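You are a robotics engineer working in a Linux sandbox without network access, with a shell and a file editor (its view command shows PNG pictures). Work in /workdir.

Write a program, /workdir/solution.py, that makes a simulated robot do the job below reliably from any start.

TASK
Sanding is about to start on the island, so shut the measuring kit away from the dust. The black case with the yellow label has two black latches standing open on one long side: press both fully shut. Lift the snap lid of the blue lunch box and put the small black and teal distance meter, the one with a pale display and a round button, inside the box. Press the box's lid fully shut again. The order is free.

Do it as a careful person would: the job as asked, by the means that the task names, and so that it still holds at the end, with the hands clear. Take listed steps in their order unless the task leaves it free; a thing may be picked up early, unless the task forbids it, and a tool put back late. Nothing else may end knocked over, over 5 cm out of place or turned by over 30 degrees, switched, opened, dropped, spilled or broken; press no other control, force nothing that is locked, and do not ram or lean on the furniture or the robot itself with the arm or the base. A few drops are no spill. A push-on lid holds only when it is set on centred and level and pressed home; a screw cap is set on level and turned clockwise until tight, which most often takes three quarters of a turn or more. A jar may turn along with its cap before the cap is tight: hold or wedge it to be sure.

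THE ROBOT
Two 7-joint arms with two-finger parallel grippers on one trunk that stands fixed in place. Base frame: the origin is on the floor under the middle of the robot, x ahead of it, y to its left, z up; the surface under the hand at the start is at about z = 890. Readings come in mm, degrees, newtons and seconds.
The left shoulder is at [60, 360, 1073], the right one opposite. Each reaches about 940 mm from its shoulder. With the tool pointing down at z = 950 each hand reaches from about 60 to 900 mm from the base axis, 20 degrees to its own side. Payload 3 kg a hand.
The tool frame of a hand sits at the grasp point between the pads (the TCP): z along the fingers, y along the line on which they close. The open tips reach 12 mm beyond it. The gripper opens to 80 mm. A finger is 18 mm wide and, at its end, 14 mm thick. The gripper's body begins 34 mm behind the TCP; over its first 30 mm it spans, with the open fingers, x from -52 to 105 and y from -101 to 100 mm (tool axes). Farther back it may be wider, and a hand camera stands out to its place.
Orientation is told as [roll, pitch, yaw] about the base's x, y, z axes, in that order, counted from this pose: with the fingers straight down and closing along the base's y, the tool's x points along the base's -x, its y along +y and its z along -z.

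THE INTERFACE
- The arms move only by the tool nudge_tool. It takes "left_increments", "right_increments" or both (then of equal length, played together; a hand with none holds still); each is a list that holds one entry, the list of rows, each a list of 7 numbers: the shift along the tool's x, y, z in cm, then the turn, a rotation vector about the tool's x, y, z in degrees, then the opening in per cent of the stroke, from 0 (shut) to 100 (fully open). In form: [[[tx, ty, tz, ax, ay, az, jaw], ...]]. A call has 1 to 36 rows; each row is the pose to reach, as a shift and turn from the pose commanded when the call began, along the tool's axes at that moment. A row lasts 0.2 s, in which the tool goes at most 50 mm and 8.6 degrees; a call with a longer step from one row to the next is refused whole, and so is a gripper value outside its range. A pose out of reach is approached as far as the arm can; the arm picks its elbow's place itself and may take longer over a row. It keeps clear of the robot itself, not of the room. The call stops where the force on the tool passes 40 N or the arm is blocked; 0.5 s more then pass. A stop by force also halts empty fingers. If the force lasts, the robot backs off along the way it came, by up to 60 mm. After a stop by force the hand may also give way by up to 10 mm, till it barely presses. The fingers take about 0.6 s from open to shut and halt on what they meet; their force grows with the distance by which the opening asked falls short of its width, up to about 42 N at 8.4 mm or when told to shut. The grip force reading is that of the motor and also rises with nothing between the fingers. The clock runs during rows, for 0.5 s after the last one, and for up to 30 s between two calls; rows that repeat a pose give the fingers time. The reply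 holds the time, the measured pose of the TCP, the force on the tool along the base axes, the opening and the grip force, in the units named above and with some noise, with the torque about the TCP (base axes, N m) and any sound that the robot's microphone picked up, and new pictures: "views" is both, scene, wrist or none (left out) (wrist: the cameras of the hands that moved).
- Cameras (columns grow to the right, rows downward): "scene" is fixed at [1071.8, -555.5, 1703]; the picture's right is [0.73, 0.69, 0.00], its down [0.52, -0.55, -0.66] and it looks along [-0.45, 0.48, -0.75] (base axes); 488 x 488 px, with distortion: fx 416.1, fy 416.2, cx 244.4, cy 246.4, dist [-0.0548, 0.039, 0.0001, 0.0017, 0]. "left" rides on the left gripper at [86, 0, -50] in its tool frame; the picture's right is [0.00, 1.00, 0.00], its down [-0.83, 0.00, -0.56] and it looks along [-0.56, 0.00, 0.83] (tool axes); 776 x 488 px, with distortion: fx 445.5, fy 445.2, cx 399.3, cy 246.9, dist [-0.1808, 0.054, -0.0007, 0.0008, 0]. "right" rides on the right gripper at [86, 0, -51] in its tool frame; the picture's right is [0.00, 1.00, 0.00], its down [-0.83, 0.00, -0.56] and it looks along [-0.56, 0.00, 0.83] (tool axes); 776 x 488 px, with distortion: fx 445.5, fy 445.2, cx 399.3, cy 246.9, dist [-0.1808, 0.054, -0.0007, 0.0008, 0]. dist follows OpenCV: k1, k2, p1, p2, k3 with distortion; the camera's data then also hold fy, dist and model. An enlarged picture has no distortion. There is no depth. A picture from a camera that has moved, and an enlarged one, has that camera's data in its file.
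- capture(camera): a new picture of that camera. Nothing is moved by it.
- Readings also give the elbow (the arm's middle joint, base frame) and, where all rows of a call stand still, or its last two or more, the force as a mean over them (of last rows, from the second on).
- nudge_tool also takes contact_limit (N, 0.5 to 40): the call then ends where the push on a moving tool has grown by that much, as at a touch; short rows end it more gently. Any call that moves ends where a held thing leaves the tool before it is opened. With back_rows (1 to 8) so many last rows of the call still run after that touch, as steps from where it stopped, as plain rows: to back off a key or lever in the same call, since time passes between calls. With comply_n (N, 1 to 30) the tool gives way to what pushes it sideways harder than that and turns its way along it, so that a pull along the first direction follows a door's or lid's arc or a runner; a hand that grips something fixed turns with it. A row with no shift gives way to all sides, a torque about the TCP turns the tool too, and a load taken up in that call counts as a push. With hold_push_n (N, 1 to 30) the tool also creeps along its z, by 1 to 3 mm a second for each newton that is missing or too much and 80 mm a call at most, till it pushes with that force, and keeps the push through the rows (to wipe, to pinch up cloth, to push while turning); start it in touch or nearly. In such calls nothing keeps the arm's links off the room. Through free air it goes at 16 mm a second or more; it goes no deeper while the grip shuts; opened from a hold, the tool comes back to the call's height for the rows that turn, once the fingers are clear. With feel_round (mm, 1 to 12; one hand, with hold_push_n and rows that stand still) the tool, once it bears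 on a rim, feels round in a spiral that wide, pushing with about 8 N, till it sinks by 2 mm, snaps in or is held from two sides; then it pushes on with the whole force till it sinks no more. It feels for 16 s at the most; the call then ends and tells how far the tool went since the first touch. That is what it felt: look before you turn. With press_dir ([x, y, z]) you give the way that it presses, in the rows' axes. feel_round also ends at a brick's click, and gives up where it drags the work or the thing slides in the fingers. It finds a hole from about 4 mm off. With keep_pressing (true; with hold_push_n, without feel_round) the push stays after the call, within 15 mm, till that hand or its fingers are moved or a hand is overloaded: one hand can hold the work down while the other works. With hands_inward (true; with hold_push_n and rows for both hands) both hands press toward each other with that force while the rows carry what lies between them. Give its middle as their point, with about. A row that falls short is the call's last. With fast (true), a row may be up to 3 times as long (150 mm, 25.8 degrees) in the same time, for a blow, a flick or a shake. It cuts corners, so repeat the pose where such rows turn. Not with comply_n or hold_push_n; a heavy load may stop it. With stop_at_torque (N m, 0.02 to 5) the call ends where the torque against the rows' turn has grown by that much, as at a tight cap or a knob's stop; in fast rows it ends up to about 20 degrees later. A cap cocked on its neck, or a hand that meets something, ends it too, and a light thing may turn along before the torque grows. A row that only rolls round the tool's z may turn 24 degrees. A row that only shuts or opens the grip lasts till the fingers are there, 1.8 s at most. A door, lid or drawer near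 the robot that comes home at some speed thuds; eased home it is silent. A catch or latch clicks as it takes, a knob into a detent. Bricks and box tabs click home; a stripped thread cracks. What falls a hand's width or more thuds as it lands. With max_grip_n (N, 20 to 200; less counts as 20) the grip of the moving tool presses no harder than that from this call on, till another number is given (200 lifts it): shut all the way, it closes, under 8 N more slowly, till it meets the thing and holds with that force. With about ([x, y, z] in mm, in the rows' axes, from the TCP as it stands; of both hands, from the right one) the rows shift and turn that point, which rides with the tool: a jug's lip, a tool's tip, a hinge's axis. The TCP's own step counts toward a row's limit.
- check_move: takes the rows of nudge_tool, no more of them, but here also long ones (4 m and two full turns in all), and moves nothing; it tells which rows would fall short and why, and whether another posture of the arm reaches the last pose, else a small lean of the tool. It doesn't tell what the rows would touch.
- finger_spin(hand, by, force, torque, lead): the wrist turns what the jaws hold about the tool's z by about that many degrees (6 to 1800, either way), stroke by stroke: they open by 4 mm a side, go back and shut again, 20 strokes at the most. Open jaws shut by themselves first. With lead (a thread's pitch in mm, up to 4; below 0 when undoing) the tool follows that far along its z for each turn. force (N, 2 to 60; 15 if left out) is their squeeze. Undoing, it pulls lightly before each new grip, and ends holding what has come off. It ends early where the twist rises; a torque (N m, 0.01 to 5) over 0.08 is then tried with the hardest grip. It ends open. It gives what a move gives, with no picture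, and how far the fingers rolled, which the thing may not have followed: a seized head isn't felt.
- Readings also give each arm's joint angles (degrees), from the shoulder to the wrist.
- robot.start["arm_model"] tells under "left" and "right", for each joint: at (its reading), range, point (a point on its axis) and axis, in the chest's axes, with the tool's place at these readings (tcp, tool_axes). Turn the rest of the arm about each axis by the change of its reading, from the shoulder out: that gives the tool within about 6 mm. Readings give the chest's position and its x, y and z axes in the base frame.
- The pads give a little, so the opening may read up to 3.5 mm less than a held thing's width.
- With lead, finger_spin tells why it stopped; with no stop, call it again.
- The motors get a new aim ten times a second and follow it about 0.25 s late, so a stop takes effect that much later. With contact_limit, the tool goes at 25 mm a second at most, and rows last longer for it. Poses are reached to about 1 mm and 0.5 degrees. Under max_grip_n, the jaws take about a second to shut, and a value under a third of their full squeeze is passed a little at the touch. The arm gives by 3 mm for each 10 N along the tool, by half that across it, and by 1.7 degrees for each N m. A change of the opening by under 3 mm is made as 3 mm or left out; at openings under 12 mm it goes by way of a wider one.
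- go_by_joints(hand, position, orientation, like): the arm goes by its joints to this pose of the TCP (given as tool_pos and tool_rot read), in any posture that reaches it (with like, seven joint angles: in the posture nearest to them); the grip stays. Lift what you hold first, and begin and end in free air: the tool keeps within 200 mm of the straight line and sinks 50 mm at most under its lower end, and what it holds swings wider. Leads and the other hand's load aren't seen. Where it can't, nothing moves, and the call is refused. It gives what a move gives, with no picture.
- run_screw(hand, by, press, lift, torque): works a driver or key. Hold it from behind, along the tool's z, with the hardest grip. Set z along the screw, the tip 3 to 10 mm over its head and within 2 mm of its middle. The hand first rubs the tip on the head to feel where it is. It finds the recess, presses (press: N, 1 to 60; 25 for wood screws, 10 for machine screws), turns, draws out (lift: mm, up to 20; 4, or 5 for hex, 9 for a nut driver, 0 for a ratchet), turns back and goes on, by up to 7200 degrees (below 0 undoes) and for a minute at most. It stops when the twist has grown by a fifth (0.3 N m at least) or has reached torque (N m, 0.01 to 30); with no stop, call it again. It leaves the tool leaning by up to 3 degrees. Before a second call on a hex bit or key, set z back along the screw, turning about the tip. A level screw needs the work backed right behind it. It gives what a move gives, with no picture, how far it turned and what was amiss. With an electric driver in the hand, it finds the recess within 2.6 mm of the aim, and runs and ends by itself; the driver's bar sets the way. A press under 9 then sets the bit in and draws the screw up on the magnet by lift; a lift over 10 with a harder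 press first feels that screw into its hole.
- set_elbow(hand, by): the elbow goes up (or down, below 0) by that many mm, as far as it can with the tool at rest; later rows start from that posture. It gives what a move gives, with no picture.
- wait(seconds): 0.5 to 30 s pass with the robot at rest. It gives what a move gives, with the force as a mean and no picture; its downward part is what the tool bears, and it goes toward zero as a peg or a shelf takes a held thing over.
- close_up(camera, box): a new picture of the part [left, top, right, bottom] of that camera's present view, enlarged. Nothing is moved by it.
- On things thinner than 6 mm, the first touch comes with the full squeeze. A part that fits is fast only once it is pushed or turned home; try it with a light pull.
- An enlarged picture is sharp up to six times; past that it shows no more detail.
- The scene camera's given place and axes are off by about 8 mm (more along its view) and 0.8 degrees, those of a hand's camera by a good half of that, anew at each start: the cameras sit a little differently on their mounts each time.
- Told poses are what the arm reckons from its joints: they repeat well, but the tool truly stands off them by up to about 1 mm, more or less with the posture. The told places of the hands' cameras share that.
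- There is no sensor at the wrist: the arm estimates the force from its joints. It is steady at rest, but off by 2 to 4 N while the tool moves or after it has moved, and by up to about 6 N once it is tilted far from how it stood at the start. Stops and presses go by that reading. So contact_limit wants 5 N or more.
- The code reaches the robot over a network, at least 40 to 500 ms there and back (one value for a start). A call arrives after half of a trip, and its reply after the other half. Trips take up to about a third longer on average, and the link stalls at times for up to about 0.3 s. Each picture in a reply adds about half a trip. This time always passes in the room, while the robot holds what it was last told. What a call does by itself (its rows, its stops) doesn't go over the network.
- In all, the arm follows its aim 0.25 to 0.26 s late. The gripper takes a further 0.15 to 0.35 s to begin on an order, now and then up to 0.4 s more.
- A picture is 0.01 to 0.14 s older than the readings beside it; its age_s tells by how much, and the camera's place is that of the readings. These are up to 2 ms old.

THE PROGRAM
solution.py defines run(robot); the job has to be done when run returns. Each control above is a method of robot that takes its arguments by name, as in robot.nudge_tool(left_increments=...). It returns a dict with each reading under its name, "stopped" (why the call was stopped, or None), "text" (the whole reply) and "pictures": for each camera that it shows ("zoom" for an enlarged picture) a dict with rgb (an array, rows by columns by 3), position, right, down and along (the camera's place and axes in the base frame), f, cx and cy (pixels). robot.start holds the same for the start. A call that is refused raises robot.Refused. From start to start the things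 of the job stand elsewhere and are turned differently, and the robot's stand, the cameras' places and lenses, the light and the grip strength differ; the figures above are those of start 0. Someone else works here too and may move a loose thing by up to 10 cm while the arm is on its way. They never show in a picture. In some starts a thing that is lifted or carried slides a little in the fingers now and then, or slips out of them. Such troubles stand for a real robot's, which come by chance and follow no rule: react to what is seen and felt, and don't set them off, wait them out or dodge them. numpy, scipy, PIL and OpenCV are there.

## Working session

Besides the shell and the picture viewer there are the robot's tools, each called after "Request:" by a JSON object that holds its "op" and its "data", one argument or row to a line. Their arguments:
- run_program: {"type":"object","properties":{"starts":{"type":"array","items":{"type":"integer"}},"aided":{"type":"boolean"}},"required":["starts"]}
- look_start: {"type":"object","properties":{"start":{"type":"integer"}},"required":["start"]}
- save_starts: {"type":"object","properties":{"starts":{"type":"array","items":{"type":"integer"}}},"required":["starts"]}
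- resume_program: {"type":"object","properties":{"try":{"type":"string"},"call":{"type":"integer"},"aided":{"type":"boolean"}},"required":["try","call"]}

Start 0 reads:
clock: 0.0
left_tool_pos: [594.8, 255.8, 1264.6]
left_tool_rot: [0.0, 0.0, 0.0]
left_wrist_force: [0.0, 0.0, 0.0]
left_ft_torque: [0.0, 0.0, 0.0]
left_gripper_width: 80.0
left_finger_force: 0.0
left_joint angles: [7.9, -1.8, 3.1, 92.2, 0.1, 89.6, 11.0]
left_elbow: [131.0, 346.1, 1390.9]
right_tool_pos: [577.8, -338.5, 1296.7]
right_tool_rot: [0.0, 0.0, 0.0]
right_wrist_force: [0.0, 0.0, 0.0]
right_ft_torque: [0.0, 0.0, 0.0]
right_gripper_width: 80.0
right_finger_force: 0.0
right_joint angles: [4.3, -5.3, -1.8, 91.4, -0.2, 94.0, 2.5]
right_elbow: [113.0, -359.1, 1395.2]
chest position: [0.0, 0.2, 1072.9]
chest axes: [[1.0, 0.0, 0.0], [0.0, 1.0, 0.0], [0.0, 0.0, 1.0]]
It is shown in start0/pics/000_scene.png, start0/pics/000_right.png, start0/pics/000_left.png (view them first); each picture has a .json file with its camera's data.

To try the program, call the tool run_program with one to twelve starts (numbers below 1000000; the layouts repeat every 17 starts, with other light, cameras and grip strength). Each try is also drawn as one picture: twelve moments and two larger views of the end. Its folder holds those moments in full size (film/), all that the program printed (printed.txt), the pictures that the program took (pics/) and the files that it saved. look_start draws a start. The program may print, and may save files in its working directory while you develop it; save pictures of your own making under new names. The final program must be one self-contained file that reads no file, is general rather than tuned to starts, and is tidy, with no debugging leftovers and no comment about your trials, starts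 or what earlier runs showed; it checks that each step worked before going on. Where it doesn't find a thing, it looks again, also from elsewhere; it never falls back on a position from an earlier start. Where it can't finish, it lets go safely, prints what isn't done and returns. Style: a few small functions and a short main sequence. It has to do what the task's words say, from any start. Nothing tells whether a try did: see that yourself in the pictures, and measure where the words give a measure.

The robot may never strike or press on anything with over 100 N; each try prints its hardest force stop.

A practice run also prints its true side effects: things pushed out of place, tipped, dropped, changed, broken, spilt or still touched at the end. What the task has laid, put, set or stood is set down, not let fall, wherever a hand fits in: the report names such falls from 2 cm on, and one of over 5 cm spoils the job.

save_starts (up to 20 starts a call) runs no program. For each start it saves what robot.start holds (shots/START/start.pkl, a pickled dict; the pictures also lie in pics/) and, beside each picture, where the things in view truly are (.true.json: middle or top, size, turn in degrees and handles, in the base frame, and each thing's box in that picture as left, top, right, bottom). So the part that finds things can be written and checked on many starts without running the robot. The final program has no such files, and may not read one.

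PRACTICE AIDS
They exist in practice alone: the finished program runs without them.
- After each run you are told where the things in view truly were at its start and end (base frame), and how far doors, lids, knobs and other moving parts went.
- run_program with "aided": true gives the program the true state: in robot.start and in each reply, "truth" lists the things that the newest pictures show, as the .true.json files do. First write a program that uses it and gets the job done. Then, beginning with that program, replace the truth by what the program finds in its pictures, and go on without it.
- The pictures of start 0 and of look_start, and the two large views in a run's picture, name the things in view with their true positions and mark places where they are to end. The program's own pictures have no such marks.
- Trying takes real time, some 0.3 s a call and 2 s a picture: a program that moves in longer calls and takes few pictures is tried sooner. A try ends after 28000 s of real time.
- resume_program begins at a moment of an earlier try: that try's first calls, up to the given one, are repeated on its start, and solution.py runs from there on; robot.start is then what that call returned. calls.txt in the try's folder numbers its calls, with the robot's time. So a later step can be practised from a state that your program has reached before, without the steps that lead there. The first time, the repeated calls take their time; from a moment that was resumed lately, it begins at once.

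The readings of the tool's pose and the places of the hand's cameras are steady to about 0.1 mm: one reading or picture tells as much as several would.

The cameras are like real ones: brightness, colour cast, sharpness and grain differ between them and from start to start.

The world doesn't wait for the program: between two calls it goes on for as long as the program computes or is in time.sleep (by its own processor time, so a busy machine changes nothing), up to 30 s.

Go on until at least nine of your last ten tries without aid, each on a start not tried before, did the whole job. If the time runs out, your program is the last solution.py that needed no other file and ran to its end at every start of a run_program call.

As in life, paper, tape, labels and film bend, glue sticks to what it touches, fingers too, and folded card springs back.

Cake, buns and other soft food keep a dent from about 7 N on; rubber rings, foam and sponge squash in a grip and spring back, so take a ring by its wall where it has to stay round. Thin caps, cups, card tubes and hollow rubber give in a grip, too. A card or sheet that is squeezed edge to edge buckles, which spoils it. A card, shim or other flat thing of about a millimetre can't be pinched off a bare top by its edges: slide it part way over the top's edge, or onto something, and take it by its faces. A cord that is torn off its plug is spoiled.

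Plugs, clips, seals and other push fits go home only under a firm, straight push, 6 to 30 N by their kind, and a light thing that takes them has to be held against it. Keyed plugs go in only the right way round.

```bash
cd /workdir; ls -laR . | head -50; nproc; free -g; python3 -c "import cv2, numpy, scipy; print(cv2.__version__, numpy.__version__, scipy.__version__)"; pip list 2>/dev/null
```

```text
.:
total 16
drwxr-xr-x  4 agent agent 4096 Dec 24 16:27 .
drwxr-xr-x 22 root  root  4096 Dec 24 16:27 ..
drwxr-xr-x  2 agent agent 4096 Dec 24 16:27 pics
drwxr-xr-x  3 agent agent 4096 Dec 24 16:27 start0

./pics:
total 8
drwxr-xr-x 2 agent agent 4096 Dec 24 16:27 .
drwxr-xr-x 4 agent agent 4096 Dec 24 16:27 ..

./start0:
total 12
drwxr-xr-x 3 agent agent 4096 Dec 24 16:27 .
drwxr-xr-x 4 agent agent 4096 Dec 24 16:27 ..
drwxr-xr-x 2 agent agent 4096 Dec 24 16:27 pics

./start0/pics:
total 1344
drwxr-xr-x 2 agent agent   4096 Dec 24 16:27 .
drwxr-xr-x 3 agent agent   4096 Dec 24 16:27 ..
-rw-r--r-- 1 agent agent    271 Jan  1  1970 000_left.json
-rw-r--r-- 1 agent agent 472503 Jan  1  1970 000_left.png
-rw-r--r-- 1 agent agent    273 Jan  1  1970 000_right.json
-rw-r--r-- 1 agent agent 554950 Jan  1  1970 000_right.png
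-rw-r--r-- 1 agent agent    273 Jan  1  1970 000_scene.json
-rw-r--r-- 1 agent agent 322504 Jan  1  1970 000_scene.png
2
               total        used        free      shared  buff/cache   available
Mem:               3           0           3           0           0           3
Swap:              0           0           0
4.12.0 2.3.5 1.16.1
```

View /workdir/start0/pics/000_scene.png

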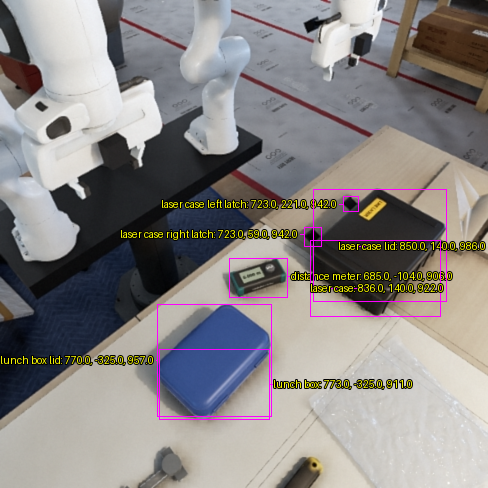

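View /workdir/start0/pics/000_right.png

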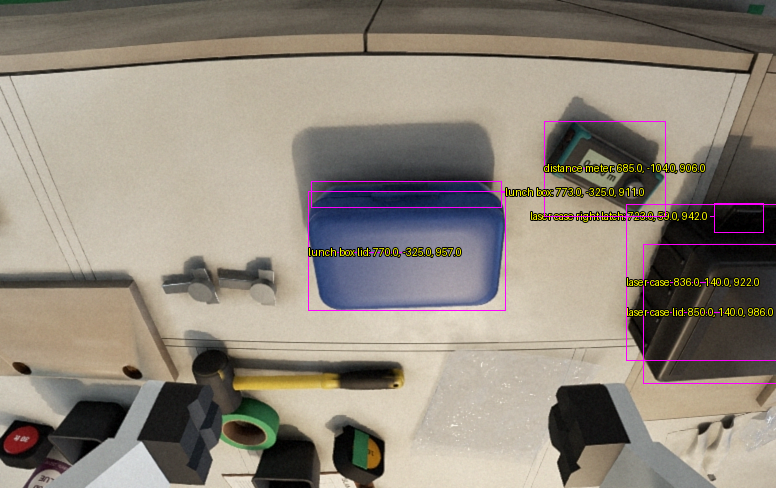

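View /workdir/start0/pics/000_left.png

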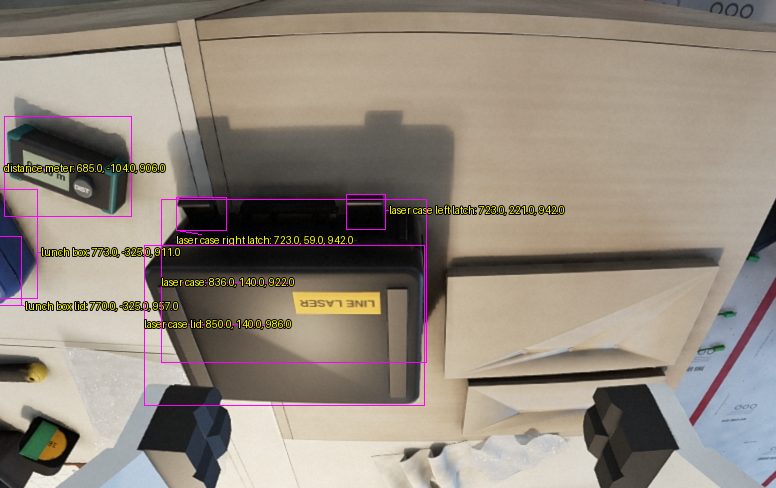

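Request:
{"op": "save_starts", "data": {
  "starts": [0,1,2,3,4,5,6,7,8,9,10,11,12,13,14,15,16]
}}

```text
shots/0: start.pkl, pics/000_scene.true.json, pics/000_right.true.json, pics/000_left.true.json
shots/1: start.pkl, pics/000_scene.true.json, pics/000_right.true.json, pics/000_left.true.json
shots/2: start.pkl, pics/000_scene.true.json, pics/000_right.true.json, pics/000_left.true.json
shots/3: start.pkl, pics/000_scene.true.json, pics/000_right.true.json, pics/000_left.true.json
shots/4: start.pkl, pics/000_scene.true.json, pics/000_right.true.json, pics/000_left.true.json
shots/5: start.pkl, pics/000_scene.true.json, pics/000_right.true.json, pics/000_left.true.json
shots/6: start.pkl, pics/000_scene.true.json, pics/000_right.true.json, pics/000_left.true.json
shots/7: start.pkl, pics/000_scene.true.json, pics/000_right.true.json, pics/000_left.true.json
shots/8: start.pkl, pics/000_scene.true.json, pics/000_right.true.json, pics/000_left.true.json
shots/9: start.pkl, pics/000_scene.true.json, pics/000_right.true.json, pics/000_left.true.json
shots/10: start.pkl, pics/000_scene.true.json, pics/000_right.true.json, pics/000_left.true.json
shots/11: start.pkl, pics/000_scene.true.json, pics/000_right.true.json, pics/000_left.true.json
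shots/12: start.pkl, pics/000_scene.true.json, pics/000_right.true.json, pics/000_left.true.json
shots/13: start.pkl, pics/000_scene.true.json, pics/000_right.true.json, pics/000_left.true.json
shots/14: start.pkl, pics/000_scene.true.json, pics/000_right.true.json, pics/000_left.true.json
shots/15: start.pkl, pics/000_scene.true.json, pics/000_right.true.json, pics/000_left.true.json
shots/16: start.pkl, pics/000_scene.true.json, pics/000_right.true.json, pics/000_left.true.json
```

```bash
cd /workdir; cat start0/pics/*.json
```

```text
{"position": [508.8, 255.9, 1315.5], "right": [-0.0008, 1.0, -0.0002], "down": [0.8273, 0.0008, 0.5617], "along": [0.5617, 0.0003, -0.8273], "f": 445.5, "cx": 399.3, "cy": 246.9, "fy": 445.2, "dist": [-0.1808, 0.054, -0.0007, 0.0008, 0], "model": "radial", "age_s": 0.02}{"position": [492.2, -338.8, 1347.3], "right": [-0.0006, 1.0, -0.0007], "down": [0.8281, 0.001, 0.5606], "along": [0.5606, -0.0003, -0.8281], "f": 445.5, "cx": 399.3, "cy": 246.9, "fy": 445.2, "dist": [-0.1808, 0.054, -0.0007, 0.0008, 0], "model": "radial", "age_s": 0.047}{"position": [1071.8, -555.5, 1703.0], "right": [0.7254, 0.6883, 0.0], "down": [0.5194, -0.5474, -0.6562], "along": [-0.4517, 0.476, -0.7546], "f": 416.1, "cx": 244.4, "cy": 246.4, "fy": 416.2, "dist": [-0.0548, 0.039, 0.0001, 0.0017, 0], "model": "radial", "age_s": 0.041}
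```

```bash
cd /workdir; ls shots/0 shots/0/pics; cat shots/0/pics/000_scene.true.json; echo; cat shots/0/pics/000_left.true.json; python3 -c "
import pickle
s=pickle.load(open('shots/0/start.pkl','rb'))
for k,v in s.items():
    if k=='pictures':
        for c,p in v.items(): print(c,{a:(b if a!='rgb' else b.shape) for a,b in p.items()})
    else: print(k,repr(v))
"
```

```text
shots/0:
pics
start.pkl

shots/0/pics:
000_left.json
000_left.png
000_left.true.json
000_right.json
000_right.png
000_right.true.json
000_scene.json
000_scene.png
000_scene.true.json
{"time_s": 0.0, "things": [{"name": "laser case left latch", "centre": [723.0, 221.0, 942.0], "handles": [[705.0, 221.0, 948.0]], "moves": "turns", "axis": [0.0, -1.0, 0.0], "pivot": [742.0, 221.0, 935.0], "now": 70.0, "shut_open": [0.0, 70.0], "box": [343, 196, 358, 211]}, {"name": "laser case right latch", "centre": [723.0, 59.0, 942.0], "handles": [[705.0, 59.0, 948.0]], "moves": "turns", "axis": [0.0, -1.0, 0.0], "pivot": [742.0, 59.0, 935.0], "now": 70.0, "shut_open": [0.0, 70.0], "box": [304, 227, 321, 246]}, {"name": "lunch box lid", "centre": [770.0, -325.0, 957.0], "handles": [[701.0, -328.0, 940.0]], "moves": "turns", "axis": [-0.04, 1.0, 0.0], "pivot": [844.0, -322.0, 934.0], "now": -0.0, "shut_open": [0.0, 105.0], "box": [157, 304, 271, 416]}, {"name": "distance meter", "centre": [685.0, -104.0, 906.0], "size": [125.0, 55.0, 32.0], "yaw": 66.0, "tilt": 0, "foot_top_z": [890.0, 922.0], "box": [229, 258, 287, 297]}, {"name": "lunch box", "centre": [773.0, -325.0, 911.0], "size": [210.0, 138.0, 43.0], "yaw": -88.0, "tilt": 0, "foot_top_z": [890.0, 933.0], "box": [159, 349, 269, 419]}, {"name": "laser case lid", "centre": [850.0, 140.0, 986.0], "handles": [[750.0, 140.0, 975.0]], "moves": "turns", "axis": [0.0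, 1.0, 0.0], "pivot": [953.0, 140.0, 955.0], "now": -0.0, "shut_open": [0.0, 105.0], "box": [313, 189, 446, 301]}, {"name": "laser case", "centre": [836.0, 140.0, 922.0], "size": [270.0, 228.0, 65.0], "yaw": -90.0, "tilt": 0, "foot_top_z": [890.0, 955.0], "box": [310, 240, 440, 316]}]}
{"time_s": 0.0, "things": [{"name": "laser case left latch", "centre": [723.0, 221.0, 942.0], "handles": [[705.0, 221.0, 948.0]], "moves": "turns", "axis": [0.0, -1.0, 0.0], "pivot": [742.0, 221.0, 935.0], "now": 70.0, "shut_open": [0.0, 70.0], "box": [346, 194, 385, 229]}, {"name": "laser case right latch", "centre": [723.0, 59.0, 942.0], "handles": [[705.0, 59.0, 948.0]], "moves": "turns", "axis": [0.0, -1.0, 0.0], "pivot": [742.0, 59.0, 935.0], "now": 70.0, "shut_open": [0.0, 70.0], "box": [176, 197, 226, 230]}, {"name": "lunch box lid", "centre": [770.0, -325.0, 957.0], "handles": [[701.0, -328.0, 940.0]], "moves": "turns", "axis": [-0.04, 1.0, 0.0], "pivot": [844.0, -322.0, 934.0], "now": -0.0, "shut_open": [0.0, 105.0], "box": [-9, 236, 21, 305]}, {"name": "distance meter", "centre": [685.0, -104.0, 906.0], "size": [125.0, 55.0, 32.0], "yaw": 66.0, "tilt": 0, "foot_top_z": [890.0, 922.0], "box": [4, 116, 131, 216]}, {"name": "lunch box", "centre": [773.0, -325.0, 911.0], "size": [210.0, 138.0, 43.0], "yaw": -88.0, "tilt": 0, "foot_top_z": [890.0, 933.0], "box": [-9, 189, 37, 298]}, {"name": "laser case lid", "centre": [850.0, 140.0, 986.0], "handles": [[750.0, 140.0, 975.0]], "moves": "turns", "axis": [0.0, 1.0, 0.0], "pivot": [953.0, 140.0, 955.0], "now": -0.0, "shut_open": [0.0, 105.0], "box": [144, 245, 424, 405]}, {"name": "laser case", "centre": [836.0, 140.0, 922.0], "size": [270.0, 228.0, 65.0], "yaw": -90.0, "tilt": 0, "foot_top_z": [890.0, 955.0], "box": [161, 199, 426, 362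]}]}stopped None
text 'clock: 0.0\nleft_tool_pos: [594.8, 255.8, 1264.6]\nleft_tool_rot: [0.0, 0.0, 0.0]\nleft_wrist_force: [0.0, 0.0, 0.0]\nleft_ft_torque: [0.0, 0.0, 0.0]\nleft_gripper_width: 80.0\nleft_finger_force: 0.0\nleft_joint angles: [7.9, -1.8, 3.1, 92.2, 0.1, 89.6, 11.0]\nleft_elbow: [131.0, 346.1, 1390.9]\nright_tool_pos: [577.8, -338.5, 1296.7]\nright_tool_rot: [0.0, 0.0, 0.0]\nright_wrist_force: [0.0, 0.0, 0.0]\nright_ft_torque: [0.0, 0.0, 0.0]\nright_gripper_width: 80.0\nright_finger_force: 0.0\nright_joint angles: [4.3, -5.3, -1.8, 91.4, -0.2, 94.0, 2.5]\nright_elbow: [113.0, -359.1, 1395.2]\nchest position: [0.0, 0.2, 1072.9]\nchest axes: [[1.0, 0.0, 0.0], [0.0, 1.0, 0.0], [0.0, 0.0, 1.0]]'
clock 0.0
left_tool_pos [594.8, 255.8, 1264.6]
left_tool_rot [0.0, 0.0, 0.0]
left_wrist_force [0.0, 0.0, 0.0]
left_ft_torque [0.0, 0.0, 0.0]
left_gripper_width 80.0
left_finger_force 0.0
left_joint angles [7.9, -1.8, 3.1, 92.2, 0.1, 89.6, 11.0]
left_elbow [131.0, 346.1, 1390.9]
right_tool_pos [577.8, -338.5, 1296.7]
right_tool_rot [0.0, 0.0, 0.0]
right_wrist_force [0.0, 0.0, 0.0]
right_ft_torque [0.0, 0.0, 0.0]
right_gripper_width 80.0
right_finger_force 0.0
right_joint angles [4.3, -5.3, -1.8, 91.4, -0.2, 94.0, 2.5]
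right_elbow [113.0, -359.1, 1395.2]
chest position [0.0, 0.2, 1072.9]
chest axes [[1.0, 0.0, 0.0], [0.0, 1.0, 0.0], [0.0, 0.0, 1.0]]
scene {'position': array([1071.8, -555.5, 1703. ]), 'right': array([0.7254, 0.6883, 0.    ]), 'down': array([ 0.5194, -0.5474, -0.6562]), 'along': array([-0.4517,  0.476 , -0.7546]), 'f': 416.1, 'cx': 244.4, 'cy': 246.4, 'fy': 416.2, 'dist': array([-0.0548,  0.039 ,  0.0001,  0.0017,  0.    ]), 'model': 'radial', 'age_s': 0.041, 'rgb': (488, 488, 3)}
right {'position': array([ 492.2, -338.8, 1347.3]), 'right': array([-6.e-04,  1.e+00, -7.e-04]), 'down': array([0.8281, 0.001 , 0.5606]), 'along': array([ 5.606e-01, -3.000e-04, -8.281e-01]), 'f': 445.5, 'cx': 399.3, 'cy': 246.9, 'fy': 445.2, 'dist': array([-0.1808,  0.054 , -0.0007,  0.0008,  0.    ]), 'model': 'radial', 'age_s': 0.047, 'rgb': (488, 776, 3)}
left {'position': array([ 508.8,  255.9, 1315.5]), 'right': array([-8.e-04,  1.e+00, -2.e-04]), 'down': array([8.273e-01, 8.000e-04, 5.617e-01]), 'along': array([ 5.617e-01,  3.000e-04, -8.273e-01]), 'f': 445.5, 'cx': 399.3, 'cy': 246.9, 'fy': 445.2, 'dist': array([-0.1808,  0.054 , -0.0007,  0.0008,  0.    ]), 'model': 'radial', 'age_s': 0.02, 'rgb': (488, 776, 3)}
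arm_model {'left': {'at': [7.85, -1.84, 3.09, 92.2, 0.08, 89.62, 10.96], 'range': [[-164.0, 164.0], [-99.0, 99.0], [-164.0, 164.0], [6.0, 174.0], [-164.0, 164.0], [-33.0, 179.0], [-209.0, 119.0]], 'point': [[60.0, 360.0, 0.0], [60.0, 360.0, 0.0], [49.9, 361.4, 315.8], [130.9, 345.7, 318.5], [508.4, 272.6, 398.6], [508.4, 272.6, 398.6], [594.8, 256.0, 291.6]], 'axis': [[0.0, 0.0, -1.0], [0.1366, 0.9906, 0.0], [0.0319, -0.0044, -0.9995], [0.1898, 0.9818, 0.0017], [-0.9818, 0.1897, 0.0063], [0.1897, 0.9818, 0.0003], [-0.0004, -0.0003, 1.0]], 'slides': [False, False, False, False, False, False, False], 'tcp': [594.9, 256.0, 191.6], 'tool_axes': [[-1.0, -0.0004, -0.0004], [-0.0004, 1.0, 0.0003], [0.0004, 0.0003, -1.0]]}, 'right': {'at': [4.34, -5.29, -1.82, 91.37, -0.18, 93.97, 2.51], 'range': [[-164.0, 164.0], [-99.0, 99.0], [-164.0, 164.0], [6.0, 174.0], [-164.0, 164.0], [-33.0, 179.0], [-209.0, 119.0]], 'point': [[60.0, -360.0, 0.0], [60.0, -360.0, 0.0], [30.9, -362.2, 314.7], [113.0, -358.6, 322.3], [490.1, -342.3, 430.8], [490.1, -342.3, 430.8], [578.0, -338.4, 323.7]], 'axis': [[0.0, 0.0, 1.0], [-0.0756, 0.9971, 0.0], [-0.0919, -0.007, 0.9957], [-0.0441, 0.999, 0.0029], [0.9967, 0.0438, 0.0683], [-0.0439, 0.999, -0.0003], [-0.0009, -0.0003, -1.0]], 'slides': [False, False, False, False, False, False, False], 'tcp': [577.9, -338.5, 223.7], 'tool_axes': [[-1.0, -0.0001, 0.0009], [-0.0001, 1.0, -0.0003], [-0.0009, -0.0003, -1.0]]}}
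```

```bash
cd /workdir; mkdir -p dev; cat > dev/summ.py <<'E'
import json,pickle,sys,glob,numpy as np
def truth(d):
    T={}
    for f in sorted(glob.glob(d+'/pics/000_*.true.json')):
        for t in json.load(open(f))['things']: T[t['name']]=t
    return T
if __name__=='__main__':
  for i in map(int,sys.argv[1:]):
    T=truth(f'shots/{i}')
    s=pickle.load(open(f'shots/{i}/start.pkl','rb'))
    print('==',i,s['left_tool_pos'],s['right_tool_pos'],s['left_tool_rot'],s['chest position'], s['pictures']['scene']['position'])
    for n in sorted(T):
        t=T[n]; print('   ',n,{k:v for k,v in t.items() if k not in('name','box','moves','tilt')})
E
python3 dev/summ.py $(seq 0 16)
python3 - <<'E'
from PIL import Image
import numpy as np
for name,rng in (('a',range(0,9)),('b',range(9,17))):
    W=Image.new('RGB',(488*3,488*3))
    for k,i in enumerate(rng):
        W.paste(Image.open(f'/workdir/shots/{i}/pics/000_scene.png'),(488*(k%3),488*(k//3)))
    W.save(f'/workdir/dev/scenes_{name}.png')
E
```

```text
== 0 [594.8, 255.8, 1264.6] [577.8, -338.5, 1296.7] [0.0, 0.0, 0.0] [0.0, 0.2, 1072.9] [1071.8 -555.5 1703. ]
    distance meter {'centre': [685.0, -104.0, 906.0], 'size': [125.0, 55.0, 32.0], 'yaw': 66.0, 'foot_top_z': [890.0, 922.0]}
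    laser case {'centre': [836.0, 140.0, 922.0], 'size': [270.0, 228.0, 65.0], 'yaw': -90.0, 'foot_top_z': [890.0, 955.0]}
    laser case left latch {'centre': [723.0, 221.0, 942.0], 'handles': [[705.0, 221.0, 948.0]], 'axis': [0.0, -1.0, 0.0], 'pivot': [742.0, 221.0, 935.0], 'now': 70.0, 'shut_open': [0.0, 70.0]}
    laser case lid {'centre': [850.0, 140.0, 986.0], 'handles': [[750.0, 140.0, 975.0]], 'axis': [0.0, 1.0, 0.0], 'pivot': [953.0, 140.0, 955.0], 'now': -0.0, 'shut_open': [0.0, 105.0]}
    laser case right latch {'centre': [723.0, 59.0, 942.0], 'handles': [[705.0, 59.0, 948.0]], 'axis': [0.0, -1.0, 0.0], 'pivot': [742.0, 59.0, 935.0], 'now': 70.0, 'shut_open': [0.0, 70.0]}
    lunch box {'centre': [773.0, -325.0, 911.0], 'size': [210.0, 138.0, 43.0], 'yaw': -88.0, 'foot_top_z': [890.0, 933.0]}
    lunch box lid {'centre': [770.0, -325.0, 957.0], 'handles': [[701.0, -328.0, 940.0]], 'axis': [-0.04, 1.0, 0.0], 'pivot': [844.0, -322.0, 934.0], 'now': -0.0, 'shut_open': [0.0, 105.0]}
== 1 [545.7, 224.9, 1246.7] [504.8, -268.7, 1224.3] [0.0, 0.0, -0.1] [-0.0, -0.1, 1072.9] [ 715.3  630.8 1568.6]
    distance meter {'centre': [623.0, -119.0, 906.0], 'size': [125.0, 55.0, 32.0], 'yaw': 110.0, 'foot_top_z': [890.0, 922.0]}
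    distance meter measure button {'centre': [613.0, -91.0, 926.0], 'handles': [[613.0, -91.0, 930.0]], 'axis': [0.0, 0.0, -1.0], 'now': -0.0, 'shut_open': [0.0, 4.0]}
    laser case {'centre': [786.0, 140.0, 922.0], 'size': [270.0, 228.0, 65.0], 'yaw': -90.0, 'foot_top_z': [890.0, 955.0]}
    laser case left latch {'centre': [673.0, 221.0, 942.0], 'handles': [[655.0, 221.0, 948.0]], 'axis': [0.0, -1.0, 0.0], 'pivot': [693.0, 221.0, 935.0], 'now': 70.0, 'shut_open': [0.0, 70.0]}
    laser case lid {'centre': [800.0, 140.0, 986.0], 'handles': [[700.0, 140.0, 975.0]], 'axis': [0.0, 1.0, 0.0], 'pivot': [903.0, 140.0, 955.0], 'now': -0.0, 'shut_open': [0.0, 105.0]}
    laser case right latch {'centre': [673.0, 59.0, 942.0], 'handles': [[655.0, 59.0, 948.0]], 'axis': [0.0, -1.0, 0.0], 'pivot': [693.0, 59.0, 935.0], 'now': 70.0, 'shut_open': [0.0, 70.0]}
    lunch box {'centre': [699.0, -320.0, 911.0], 'size': [210.0, 138.0, 43.0], 'yaw': 170.0, 'foot_top_z': [890.0, 933.0]}
    lunch box lid {'centre': [699.0, -318.0, 957.0], 'handles': [[712.0, -249.0, 940.0]], 'axis': [0.98, -0.18, 0.0], 'pivot': [686.0, -390.0, 934.0], 'now': -0.0, 'shut_open': [0.0, 105.0]}
== 2 [656.9, 197.2, 1218.7] [565.6, -287.4, 1250.9] [0.0, -0.1, 0.0] [-0.0, 0.1, 1072.9] [ 899.8 -640.9 1719.9]
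    distance meter {'centre': [604.0, -104.0, 906.0], 'size': [125.0, 55.0, 32.0], 'yaw': 82.0, 'foot_top_z': [890.0, 922.0]}
    distance meter measure button {'centre': [608.0, -74.0, 926.0], 'handles': [[608.0, -74.0, 930.0]], 'axis': [0.0, 0.0, -1.0], 'now': -0.0, 'shut_open': [0.0, 4.0]}
    gable blank {'centre': [860.0, 430.0, 899.0], 'size': [340.0, 180.0, 19.0], 'yaw': -88.0, 'foot_top_z': [890.0, 909.0]}
    laser case {'centre': [786.0, 90.0, 922.0], 'size': [270.0, 228.0, 65.0], 'yaw': -90.0, 'foot_top_z': [890.0, 955.0]}
    laser case left latch {'centre': [673.0, 171.0, 942.0], 'handles': [[655.0, 171.0, 948.0]], 'axis': [0.0, -1.0, 0.0], 'pivot': [693.0, 171.0, 935.0], 'now': 70.0, 'shut_open': [0.0, 70.0]}
    laser case lid {'centre': [800.0, 90.0, 986.0], 'handles': [[700.0, 90.0, 975.0]], 'axis': [0.0, 1.0, 0.0], 'pivot': [903.0, 90.0, 955.0], 'now': -0.0, 'shut_open': [0.0, 105.0]}
    laser case right latch {'centre': [673.0, 9.0, 942.0], 'handles': [[655.0, 9.0, 948.0]], 'axis': [0.0, -1.0, 0.0], 'pivot': [693.0, 9.0, 935.0], 'now': 70.0, 'shut_open': [0.0, 70.0]}
    lunch box {'centre': [624.0, -412.0, 911.0], 'size': [210.0, 138.0, 43.0], 'yaw': 174.0, 'foot_top_z': [890.0, 933.0]}
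    lunch box lid {'centre': [624.0, -409.0, 957.0], 'handles': [[631.0, -340.0, 940.0]], 'axis': [0.99, -0.1, 0.0], 'pivot': [617.0, -483.0, 934.0], 'now': -0.0, 'shut_open': [0.0, 105.0]}
    third gable blank hole mark {'centre': [902.0, 367.0, 907.0], 'axis': [0.0, 0.0, -1.0], 'now': 0.0, 'shut_open': [0.0, 9.0]}
== 3 [570.4, 235.8, 1249.9] [590.0, -346.4, 1275.5] [0.0, 0.0, 0.0] [0.1, 0.1, 1072.9] [1103.5 -829.5 1988.2]
    distance meter {'centre': [592.0, -226.0, 906.0], 'size': [125.0, 55.0, 32.0], 'yaw': 165.0, 'foot_top_z': [890.0, 922.0]}
    distance meter measure button {'centre': [563.0, -218.0, 926.0], 'handles': [[563.0, -218.0, 930.0]], 'axis': [0.0, 0.0, -1.0], 'now': -0.0, 'shut_open': [0.0, 4.0]}
    laser case {'centre': [786.0, 140.0, 922.0], 'size': [270.0, 228.0, 65.0], 'yaw': -90.0, 'foot_top_z': [890.0, 955.0]}
    laser case left latch {'centre': [673.0, 221.0, 942.0], 'handles': [[655.0, 221.0, 948.0]], 'axis': [0.0, -1.0, 0.0], 'pivot': [693.0, 221.0, 935.0], 'now': 70.0, 'shut_open': [0.0, 70.0]}
    laser case lid {'centre': [800.0, 140.0, 986.0], 'handles': [[700.0, 140.0, 975.0]], 'axis': [0.0, 1.0, 0.0], 'pivot': [903.0, 140.0, 955.0], 'now': -0.0, 'shut_open': [0.0, 105.0]}
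    laser case right latch {'centre': [673.0, 59.0, 942.0], 'handles': [[655.0, 59.0, 948.0]], 'axis': [0.0, -1.0, 0.0], 'pivot': [693.0, 59.0, 935.0], 'now': 70.0, 'shut_open': [0.0, 70.0]}
    lunch box {'centre': [779.0, -341.0, 911.0], 'size': [210.0, 138.0, 43.0], 'yaw': -97.0, 'foot_top_z': [890.0, 933.0]}
    lunch box lid {'centre': [776.0, -341.0, 957.0], 'handles': [[708.0, -332.0, 940.0]], 'axis': [0.13, 0.99, 0.0], 'pivot': [849.0, -350.0, 934.0], 'now': -0.0, 'shut_open': [0.0, 105.0]}
== 4 [550.3, 186.2, 1310.6] [462.3, -319.5, 1307.7] [0.0, 0.0, 0.0] [0.1, 0.1, 1073.2] [ 808.6 -837.8 1510.6]
    distance meter {'centre': [763.0, -171.0, 906.0], 'size': [125.0, 55.0, 32.0], 'yaw': -11.0, 'foot_top_z': [890.0, 922.0]}
    laser case left latch {'centre': [673.0, 171.0, 942.0], 'handles': [[655.0, 171.0, 948.0]], 'axis': [0.0, -1.0, 0.0], 'pivot': [693.0, 171.0, 935.0], 'now': 70.0, 'shut_open': [0.0, 70.0]}
    laser case lid {'centre': [800.0, 90.0, 986.0], 'handles': [[700.0, 90.0, 975.0]], 'axis': [0.0, 1.0, 0.0], 'pivot': [903.0, 90.0, 955.0], 'now': -0.0, 'shut_open': [0.0, 105.0]}
    laser case right latch {'centre': [673.0, 9.0, 942.0], 'handles': [[655.0, 9.0, 948.0]], 'axis': [0.0, -1.0, 0.0], 'pivot': [693.0, 9.0, 935.0], 'now': 70.0, 'shut_open': [0.0, 70.0]}
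    lunch box {'centre': [661.0, -357.0, 911.0], 'size': [210.0, 138.0, 43.0], 'yaw': -87.0, 'foot_top_z': [890.0, 933.0]}
    lunch box lid {'centre': [658.0, -357.0, 957.0], 'handles': [[589.0, -361.0, 940.0]], 'axis': [-0.05, 1.0, 0.0], 'pivot': [732.0, -354.0, 934.0], 'now': -0.0, 'shut_open': [0.0, 105.0]}
== 5 [517.0, 283.1, 1259.3] [600.6, -227.6, 1266.4] [-0.1, 0.0, 0.1] [0.0, 0.1, 1073.1] [ 953.1 -451.3 1772.6]
    distance meter {'centre': [613.0, -215.0, 906.0], 'size': [125.0, 55.0, 32.0], 'yaw': 18.0, 'foot_top_z': [890.0, 922.0]}
    distance meter measure button {'centre': [641.0, -206.0, 926.0], 'handles': [[641.0, -206.0, 930.0]], 'axis': [0.0, 0.0, -1.0], 'now': -0.0, 'shut_open': [0.0, 4.0]}
    laser case left latch {'centre': [673.0, 271.0, 942.0], 'handles': [[655.0, 271.0, 948.0]], 'axis': [0.0, -1.0, 0.0], 'pivot': [693.0, 271.0, 935.0], 'now': 70.0, 'shut_open': [0.0, 70.0]}
    laser case lid {'centre': [800.0, 190.0, 986.0], 'handles': [[700.0, 190.0, 975.0]], 'axis': [0.0, 1.0, 0.0], 'pivot': [903.0, 190.0, 955.0], 'now': -0.0, 'shut_open': [0.0, 105.0]}
    laser case right latch {'centre': [673.0, 109.0, 942.0], 'handles': [[655.0, 109.0, 948.0]], 'axis': [0.0, -1.0, 0.0], 'pivot': [693.0, 109.0, 935.0], 'now': 70.0, 'shut_open': [0.0, 70.0]}
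    lunch box {'centre': [796.0, -188.0, 911.0], 'size': [210.0, 138.0, 43.0], 'yaw': -108.0, 'foot_top_z': [890.0, 933.0]}
    lunch box lid {'centre': [793.0, -187.0, 957.0], 'handles': [[727.0, -166.0, 940.0]], 'axis': [0.3, 0.95, 0.0], 'pivot': [864.0, -210.0, 934.0], 'now': -0.0, 'shut_open': [0.0, 105.0]}
== 6 [544.4, 273.6, 1308.4] [533.1, -283.0, 1296.1] [0.0, -0.1, 0.0] [-0.0, -0.2, 1073.0] [ 804.6 -721.5 1621.8]
    distance meter {'centre': [625.0, -26.0, 906.0], 'size': [125.0, 55.0, 32.0], 'yaw': -32.0, 'foot_top_z': [890.0, 922.0]}
    laser case left latch {'centre': [723.0, 221.0, 942.0], 'handles': [[705.0, 221.0, 948.0]], 'axis': [0.0, -1.0, 0.0], 'pivot': [742.0, 221.0, 935.0], 'now': 70.0, 'shut_open': [0.0, 70.0]}
    laser case right latch {'centre': [723.0, 59.0, 942.0], 'handles': [[705.0, 59.0, 948.0]], 'axis': [0.0, -1.0, 0.0], 'pivot': [742.0, 59.0, 935.0], 'now': 70.0, 'shut_open': [0.0, 70.0]}
    lunch box {'centre': [737.0, -258.0, 911.0], 'size': [210.0, 138.0, 43.0], 'yaw': -34.0, 'foot_top_z': [890.0, 933.0]}
    lunch box lid {'centre': [735.0, -260.0, 957.0], 'handles': [[697.0, -318.0, 940.0]], 'axis': [-0.83, 0.56, 0.0], 'pivot': [777.0, -199.0, 934.0], 'now': -0.0, 'shut_open': [0.0, 105.0]}
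== 7 [463.2, 143.6, 1231.5] [492.6, -256.0, 1272.8] [0.0, 0.0, -0.1] [-0.2, -0.1, 1073.1] [ 775.5  567.1 1677.3]
    distance meter {'centre': [562.0, -178.0, 906.0], 'size': [125.0, 55.0, 32.0], 'yaw': 60.0, 'foot_top_z': [890.0, 922.0]}
    distance meter measure button {'centre': [577.0, -152.0, 926.0], 'handles': [[577.0, -152.0, 930.0]], 'axis': [0.0, 0.0, -1.0], 'now': -0.0, 'shut_open': [0.0, 4.0]}
    laser case left latch {'centre': [673.0, 221.0, 942.0], 'handles': [[655.0, 221.0, 948.0]], 'axis': [0.0, -1.0, 0.0], 'pivot': [693.0, 221.0, 935.0], 'now': 70.0, 'shut_open': [0.0, 70.0]}
    laser case lid {'centre': [800.0, 140.0, 986.0], 'handles': [[700.0, 140.0, 975.0]], 'axis': [0.0, 1.0, 0.0], 'pivot': [903.0, 140.0, 955.0], 'now': -0.0, 'shut_open': [0.0, 105.0]}
    laser case right latch {'centre': [673.0, 59.0, 942.0], 'handles': [[655.0, 59.0, 948.0]], 'axis': [0.0, -1.0, 0.0], 'pivot': [693.0, 59.0, 935.0], 'now': 70.0, 'shut_open': [0.0, 70.0]}
    lunch box {'centre': [765.0, -287.0, 911.0], 'size': [210.0, 138.0, 43.0], 'yaw': -37.0, 'foot_top_z': [890.0, 933.0]}
    lunch box lid {'centre': [763.0, -289.0, 957.0], 'handles': [[721.0, -344.0, 940.0]], 'axis': [-0.79, 0.61, 0.0], 'pivot': [808.0, -231.0, 934.0], 'now': -0.0, 'shut_open': [0.0, 105.0]}
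== 8 [590.2, 139.8, 1225.8] [528.3, -223.7, 1269.9] [0.0, -0.1, 0.0] [0.1, -0.0, 1072.8] [  77.  -574.4 1632.7]
    distance meter {'centre': [661.0, -76.0, 906.0], 'size': [125.0, 55.0, 32.0], 'yaw': -87.0, 'foot_top_z': [890.0, 922.0]}
    distance meter measure button {'centre': [663.0, -106.0, 926.0], 'handles': [[663.0, -106.0, 930.0]], 'axis': [0.0, 0.0, -1.0], 'now': -0.0, 'shut_open': [0.0, 4.0]}
    laser case {'centre': [786.0, 140.0, 922.0], 'size': [270.0, 228.0, 65.0], 'yaw': -90.0, 'foot_top_z': [890.0, 955.0]}
    laser case left latch {'centre': [673.0, 221.0, 942.0], 'handles': [[655.0, 221.0, 948.0]], 'axis': [0.0, -1.0, 0.0], 'pivot': [693.0, 221.0, 935.0], 'now': 70.0, 'shut_open': [0.0, 70.0]}
    laser case lid {'centre': [800.0, 140.0, 986.0], 'handles': [[700.0, 140.0, 975.0]], 'axis': [0.0, 1.0, 0.0], 'pivot': [903.0, 140.0, 955.0], 'now': -0.0, 'shut_open': [0.0, 105.0]}
    laser case right latch {'centre': [673.0, 59.0, 942.0], 'handles': [[655.0, 59.0, 948.0]], 'axis': [0.0, -1.0, 0.0], 'pivot': [693.0, 59.0, 935.0], 'now': 70.0, 'shut_open': [0.0, 70.0]}
    lunch box {'centre': [709.0, -377.0, 911.0], 'size': [210.0, 138.0, 43.0], 'yaw': -15.0, 'foot_top_z': [890.0, 933.0]}
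    lunch box lid {'centre': [708.0, -380.0, 957.0], 'handles': [[691.0, -447.0, 940.0]], 'axis': [-0.97, 0.25, 0.0], 'pivot': [727.0, -308.0, 934.0], 'now': -0.0, 'shut_open': [0.0, 105.0]}
== 9 [508.7, 234.3, 1239.2] [583.9, -284.8, 1267.5] [0.0, -0.1, -0.1] [0.1, -0.1, 1073.1] [ 982.9  308.6 1791.6]
    distance meter {'centre': [547.0, 106.0, 906.0], 'size': [125.0, 55.0, 32.0], 'yaw': -13.0, 'foot_top_z': [890.0, 922.0]}
    distance meter measure button {'centre': [576.0, 99.0, 926.0], 'handles': [[576.0, 99.0, 930.0]], 'axis': [0.0, 0.0, -1.0], 'now': -0.0, 'shut_open': [0.0, 4.0]}
    laser case {'centre': [786.0, 140.0, 922.0], 'size': [270.0, 228.0, 65.0], 'yaw': -90.0, 'foot_top_z': [890.0, 955.0]}
    laser case left latch {'centre': [673.0, 221.0, 942.0], 'handles': [[655.0, 221.0, 948.0]], 'axis': [0.0, -1.0, 0.0], 'pivot': [693.0, 221.0, 935.0], 'now': 70.0, 'shut_open': [0.0, 70.0]}
    laser case lid {'centre': [800.0, 140.0, 986.0], 'handles': [[700.0, 140.0, 975.0]], 'axis': [0.0, 1.0, 0.0], 'pivot': [903.0, 140.0, 955.0], 'now': -0.0, 'shut_open': [0.0, 105.0]}
    laser case right latch {'centre': [673.0, 59.0, 942.0], 'handles': [[655.0, 59.0, 948.0]], 'axis': [0.0, -1.0, 0.0], 'pivot': [693.0, 59.0, 935.0], 'now': 70.0, 'shut_open': [0.0, 70.0]}
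    lunch box {'centre': [788.0, -267.0, 911.0], 'size': [210.0, 138.0, 43.0], 'yaw': -80.0, 'foot_top_z': [890.0, 933.0]}
    lunch box lid {'centre': [785.0, -268.0, 957.0], 'handles': [[717.0, -279.0, 940.0]], 'axis': [-0.17, 0.99, 0.0], 'pivot': [858.0, -255.0, 934.0], 'now': -0.0, 'shut_open': [0.0, 105.0]}
== 10 [596.0, 162.1, 1268.2] [578.1, -355.7, 1266.4] [0.0, 0.0, 0.0] [0.2, -0.2, 1073.1] [ 873.1  456.6 1716.6]
    distance meter {'centre': [638.0, -96.0, 906.0], 'size': [125.0, 55.0, 32.0], 'yaw': -160.0, 'foot_top_z': [890.0, 922.0]}
    distance meter measure button {'centre': [610.0, -106.0, 926.0], 'handles': [[610.0, -106.0, 930.0]], 'axis': [0.0, 0.0, -1.0], 'now': -0.0, 'shut_open': [0.0, 4.0]}
    laser case {'centre': [836.0, 90.0, 922.0], 'size': [270.0, 228.0, 65.0], 'yaw': -90.0, 'foot_top_z': [890.0, 955.0]}
    laser case left latch {'centre': [723.0, 171.0, 942.0], 'handles': [[705.0, 171.0, 948.0]], 'axis': [0.0, -1.0, 0.0], 'pivot': [742.0, 171.0, 935.0], 'now': 70.0, 'shut_open': [0.0, 70.0]}
    laser case lid {'centre': [850.0, 90.0, 986.0], 'handles': [[750.0, 90.0, 975.0]], 'axis': [0.0, 1.0, 0.0], 'pivot': [953.0, 90.0, 955.0], 'now': -0.0, 'shut_open': [0.0, 105.0]}
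    laser case right latch {'centre': [723.0, 9.0, 942.0], 'handles': [[705.0, 9.0, 948.0]], 'axis': [0.0, -1.0, 0.0], 'pivot': [742.0, 9.0, 935.0], 'now': 70.0, 'shut_open': [0.0, 70.0]}
    lunch box {'centre': [792.0, -340.0, 911.0], 'size': [210.0, 138.0, 43.0], 'yaw': -65.0, 'foot_top_z': [890.0, 933.0]}
    lunch box lid {'centre': [790.0, -341.0, 957.0], 'handles': [[727.0, -371.0, 940.0]], 'axis': [-0.43, 0.9, 0.0], 'pivot': [856.0, -310.0, 934.0], 'now': -0.0, 'shut_open': [0.0, 105.0]}
== 11 [533.8, 182.8, 1316.2] [615.8, -194.3, 1274.6] [0.4, 0.0, 0.1] [0.1, -0.0, 1073.1] [ 975.4 -446.8 1730. ]
    distance meter {'centre': [730.0, -282.0, 906.0], 'size': [125.0, 55.0, 32.0], 'yaw': -167.0, 'foot_top_z': [890.0, 922.0]}
    distance meter measure button {'centre': [701.0, -289.0, 926.0], 'handles': [[701.0, -289.0, 930.0]], 'axis': [0.0, 0.0, -1.0], 'now': -0.0, 'shut_open': [0.0, 4.0]}
    laser case left latch {'centre': [673.0, 221.0, 942.0], 'handles': [[655.0, 221.0, 948.0]], 'axis': [0.0, -1.0, 0.0], 'pivot': [693.0, 221.0, 935.0], 'now': 70.0, 'shut_open': [0.0, 70.0]}
    laser case lid {'centre': [800.0, 140.0, 986.0], 'handles': [[700.0, 140.0, 975.0]], 'axis': [0.0, 1.0, 0.0], 'pivot': [903.0, 140.0, 955.0], 'now': -0.0, 'shut_open': [0.0, 105.0]}
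    laser case right latch {'centre': [673.0, 59.0, 942.0], 'handles': [[655.0, 59.0, 948.0]], 'axis': [0.0, -1.0, 0.0], 'pivot': [693.0, 59.0, 935.0], 'now': 70.0, 'shut_open': [0.0, 70.0]}
    lunch box {'centre': [772.0, -118.0, 911.0], 'size': [210.0, 138.0, 43.0], 'yaw': -93.0, 'foot_top_z': [890.0, 933.0]}
    lunch box lid {'centre': [769.0, -118.0, 957.0], 'handles': [[700.0, -115.0, 940.0]], 'axis': [0.05, 1.0, 0.0], 'pivot': [843.0, -122.0, 934.0], 'now': -0.0, 'shut_open': [0.0, 105.0]}
== 12 [582.8, 185.3, 1261.1] [529.5, -295.5, 1299.4] [0.1, 0.0, 0.0] [-0.2, -0.0, 1072.9] [  99.6 -753.4 1242.6]
    distance meter {'centre': [560.0, -74.0, 906.0], 'size': [125.0, 55.0, 32.0], 'yaw': -96.0, 'foot_top_z': [890.0, 922.0]}
    distance meter measure button {'centre': [557.0, -104.0, 926.0], 'handles': [[557.0, -104.0, 930.0]], 'axis': [0.0, 0.0, -1.0], 'now': -0.0, 'shut_open': [0.0, 4.0]}
    laser case {'centre': [786.0, 140.0, 922.0], 'size': [270.0, 228.0, 65.0], 'yaw': -90.0, 'foot_top_z': [890.0, 955.0]}
    laser case left latch {'centre': [673.0, 221.0, 942.0], 'handles': [[655.0, 221.0, 948.0]], 'axis': [0.0, -1.0, 0.0], 'pivot': [692.0, 221.0, 935.0], 'now': 70.0, 'shut_open': [0.0, 70.0]}
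    laser case lid {'centre': [800.0, 140.0, 986.0], 'handles': [[700.0, 140.0, 975.0]], 'axis': [0.0, 1.0, 0.0], 'pivot': [903.0, 140.0, 955.0], 'now': -0.0, 'shut_open': [0.0, 105.0]}
    laser case right latch {'centre': [673.0, 59.0, 942.0], 'handles': [[655.0, 59.0, 948.0]], 'axis': [0.0, -1.0, 0.0], 'pivot': [692.0, 59.0, 935.0], 'now': 70.0, 'shut_open': [0.0, 70.0]}
    lunch box {'centre': [756.0, -286.0, 911.0], 'size': [210.0, 138.0, 43.0], 'yaw': -142.0, 'foot_top_z': [890.0, 933.0]}
    lunch box lid {'centre': [754.0, -284.0, 957.0], 'handles': [[711.0, -229.0, 940.0]], 'axis': [0.79, 0.62, 0.0], 'pivot': [800.0, -342.0, 934.0], 'now': -0.0, 'shut_open': [0.0, 105.0]}
== 13 [560.9, 146.6, 1235.9] [499.7, -248.9, 1234.5] [0.0, 0.0, -0.1] [-0.0, -0.1, 1073.0] [ 204.9 -600.4 1657.9]
    distance meter {'centre': [594.0, -53.0, 906.0], 'size': [125.0, 55.0, 32.0], 'yaw': -68.0, 'foot_top_z': [890.0, 922.0]}
    distance meter measure button {'centre': [605.0, -81.0, 926.0], 'handles': [[605.0, -81.0, 930.0]], 'axis': [0.0, 0.0, -1.0], 'now': -0.0, 'shut_open': [0.0, 4.0]}
    laser case {'centre': [786.0, 140.0, 922.0], 'size': [270.0, 228.0, 65.0], 'yaw': -90.0, 'foot_top_z': [890.0, 955.0]}
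    laser case left latch {'centre': [673.0, 221.0, 942.0], 'handles': [[655.0, 221.0, 948.0]], 'axis': [0.0, -1.0, 0.0], 'pivot': [693.0, 221.0, 935.0], 'now': 70.0, 'shut_open': [0.0, 70.0]}
    laser case lid {'centre': [800.0, 140.0, 986.0], 'handles': [[700.0, 140.0, 975.0]], 'axis': [0.0, 1.0, 0.0], 'pivot': [903.0, 140.0, 955.0], 'now': -0.0, 'shut_open': [0.0, 105.0]}
    laser case right latch {'centre': [673.0, 59.0, 942.0], 'handles': [[655.0, 59.0, 948.0]], 'axis': [0.0, -1.0, 0.0], 'pivot': [693.0, 59.0, 935.0], 'now': 70.0, 'shut_open': [0.0, 70.0]}
    lunch box {'centre': [775.0, -299.0, 911.0], 'size': [210.0, 138.0, 43.0], 'yaw': -150.0, 'foot_top_z': [890.0, 933.0]}
    lunch box lid {'centre': [774.0, -297.0, 957.0], 'handles': [[739.0, -237.0, 940.0]], 'axis': [0.87, 0.5, 0.0], 'pivot': [810.0, -361.0, 934.0], 'now': -0.0, 'shut_open': [0.0, 105.0]}
== 14 [631.2, 186.7, 1244.0] [544.1, -298.9, 1275.9] [0.0, 0.1, -0.1] [-0.1, 0.2, 1073.1] [1090.3 -528.8 1775.1]
    distance meter {'centre': [758.0, -112.0, 906.0], 'size': [125.0, 55.0, 32.0], 'yaw': 52.0, 'foot_top_z': [890.0, 922.0]}
    distance meter measure button {'centre': [776.0, -88.0, 926.0], 'handles': [[776.0, -88.0, 930.0]], 'axis': [0.0, 0.0, -1.0], 'now': -0.0, 'shut_open': [0.0, 4.0]}
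    laser case {'centre': [786.0, 140.0, 922.0], 'size': [270.0, 228.0, 65.0], 'yaw': -90.0, 'foot_top_z': [890.0, 955.0]}
    laser case left latch {'centre': [673.0, 221.0, 942.0], 'handles': [[655.0, 221.0, 948.0]], 'axis': [0.0, -1.0, 0.0], 'pivot': [693.0, 221.0, 935.0], 'now': 70.0, 'shut_open': [0.0, 70.0]}
    laser case lid {'centre': [800.0, 140.0, 986.0], 'handles': [[700.0, 140.0, 975.0]], 'axis': [0.0, 1.0, 0.0], 'pivot': [903.0, 140.0, 955.0], 'now': -0.0, 'shut_open': [0.0, 105.0]}
    laser case right latch {'centre': [673.0, 59.0, 942.0], 'handles': [[655.0, 59.0, 948.0]], 'axis': [0.0, -1.0, 0.0], 'pivot': [693.0, 59.0, 935.0], 'now': 70.0, 'shut_open': [0.0, 70.0]}
    lunch box {'centre': [788.0, -391.0, 911.0], 'size': [210.0, 138.0, 43.0], 'yaw': -5.0, 'foot_top_z': [890.0, 933.0]}
    lunch box lid {'centre': [788.0, -394.0, 957.0], 'handles': [[781.0, -463.0, 940.0]], 'axis': [-1.0, 0.09, 0.0], 'pivot': [794.0, -320.0, 934.0], 'now': -0.0, 'shut_open': [0.0, 105.0]}
== 15 [601.9, 191.1, 1265.5] [471.1, -243.3, 1312.8] [0.1, 0.0, -0.1] [-0.1, -0.1, 1072.9] [  82.8 -606.7 1588. ]
    distance meter {'centre': [707.0, -126.0, 906.0], 'size': [125.0, 55.0, 32.0], 'yaw': 46.0, 'foot_top_z': [890.0, 922.0]}
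    laser case {'centre': [786.0, 90.0, 922.0], 'size': [270.0, 228.0, 65.0], 'yaw': -90.0, 'foot_top_z': [890.0, 955.0]}
    laser case left latch {'centre': [673.0, 171.0, 942.0], 'handles': [[655.0, 171.0, 948.0]], 'axis': [0.0, -1.0, 0.0], 'pivot': [693.0, 171.0, 935.0], 'now': 70.0, 'shut_open': [0.0, 70.0]}
    laser case lid {'centre': [800.0, 90.0, 986.0], 'handles': [[700.0, 90.0, 975.0]], 'axis': [0.0, 1.0, 0.0], 'pivot': [903.0, 90.0, 955.0], 'now': -0.0, 'shut_open': [0.0, 105.0]}
    laser case right latch {'centre': [673.0, 9.0, 942.0], 'handles': [[655.0, 9.0, 948.0]], 'axis': [0.0, -1.0, 0.0], 'pivot': [693.0, 9.0, 935.0], 'now': 70.0, 'shut_open': [0.0, 70.0]}
    lunch box {'centre': [639.0, -330.0, 911.0], 'size': [210.0, 138.0, 43.0], 'yaw': 23.0, 'foot_top_z': [890.0, 933.0]}
    lunch box lid {'centre': [640.0, -333.0, 957.0], 'handles': [[667.0, -396.0, 940.0]], 'axis': [-0.92, -0.4, 0.0], 'pivot': [611.0, -265.0, 934.0], 'now': -0.0, 'shut_open': [0.0, 105.0]}
== 16 [559.1, 102.7, 1282.9] [454.6, -316.6, 1209.8] [0.1, 0.0, 0.0] [-0.1, 0.1, 1073.1] [ -96.3 -644.7 1302.7]
    distance meter {'centre': [664.0, -194.0, 906.0], 'size': [125.0, 55.0, 32.0], 'yaw': -56.0, 'foot_top_z': [890.0, 922.0]}
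    distance meter measure button {'centre': [681.0, -219.0, 926.0], 'handles': [[681.0, -219.0, 930.0]], 'axis': [0.0, 0.0, -1.0], 'now': -0.0, 'shut_open': [0.0, 4.0]}
    laser case {'centre': [786.0, 90.0, 922.0], 'size': [270.0, 228.0, 65.0], 'yaw': -90.0, 'foot_top_z': [890.0, 955.0]}
    laser case left latch {'centre': [673.0, 171.0, 942.0], 'handles': [[655.0, 171.0, 948.0]], 'axis': [0.0, -1.0, 0.0], 'pivot': [692.0, 171.0, 935.0], 'now': 70.0, 'shut_open': [0.0, 70.0]}
    laser case lid {'centre': [800.0, 90.0, 986.0], 'handles': [[700.0, 90.0, 975.0]], 'axis': [0.0, 1.0, 0.0], 'pivot': [903.0, 90.0, 955.0], 'now': -0.0, 'shut_open': [0.0, 105.0]}
    laser case right latch {'centre': [673.0, 9.0, 942.0], 'handles': [[655.0, 9.0, 948.0]], 'axis': [0.0, -1.0, 0.0], 'pivot': [692.0, 9.0, 935.0], 'now': 70.0, 'shut_open': [0.0, 70.0]}
    lunch box {'centre': [665.0, -399.0, 911.0], 'size': [210.0, 138.0, 43.0], 'yaw': -156.0, 'foot_top_z': [890.0, 933.0]}
    lunch box lid {'centre': [664.0, -397.0, 957.0], 'handles': [[635.0, -333.0, 940.0]], 'axis': [0.91, 0.41, 0.0], 'pivot': [694.0, -464.0, 934.0], 'now': -0.0, 'shut_open': [0.0, 105.0]}
```

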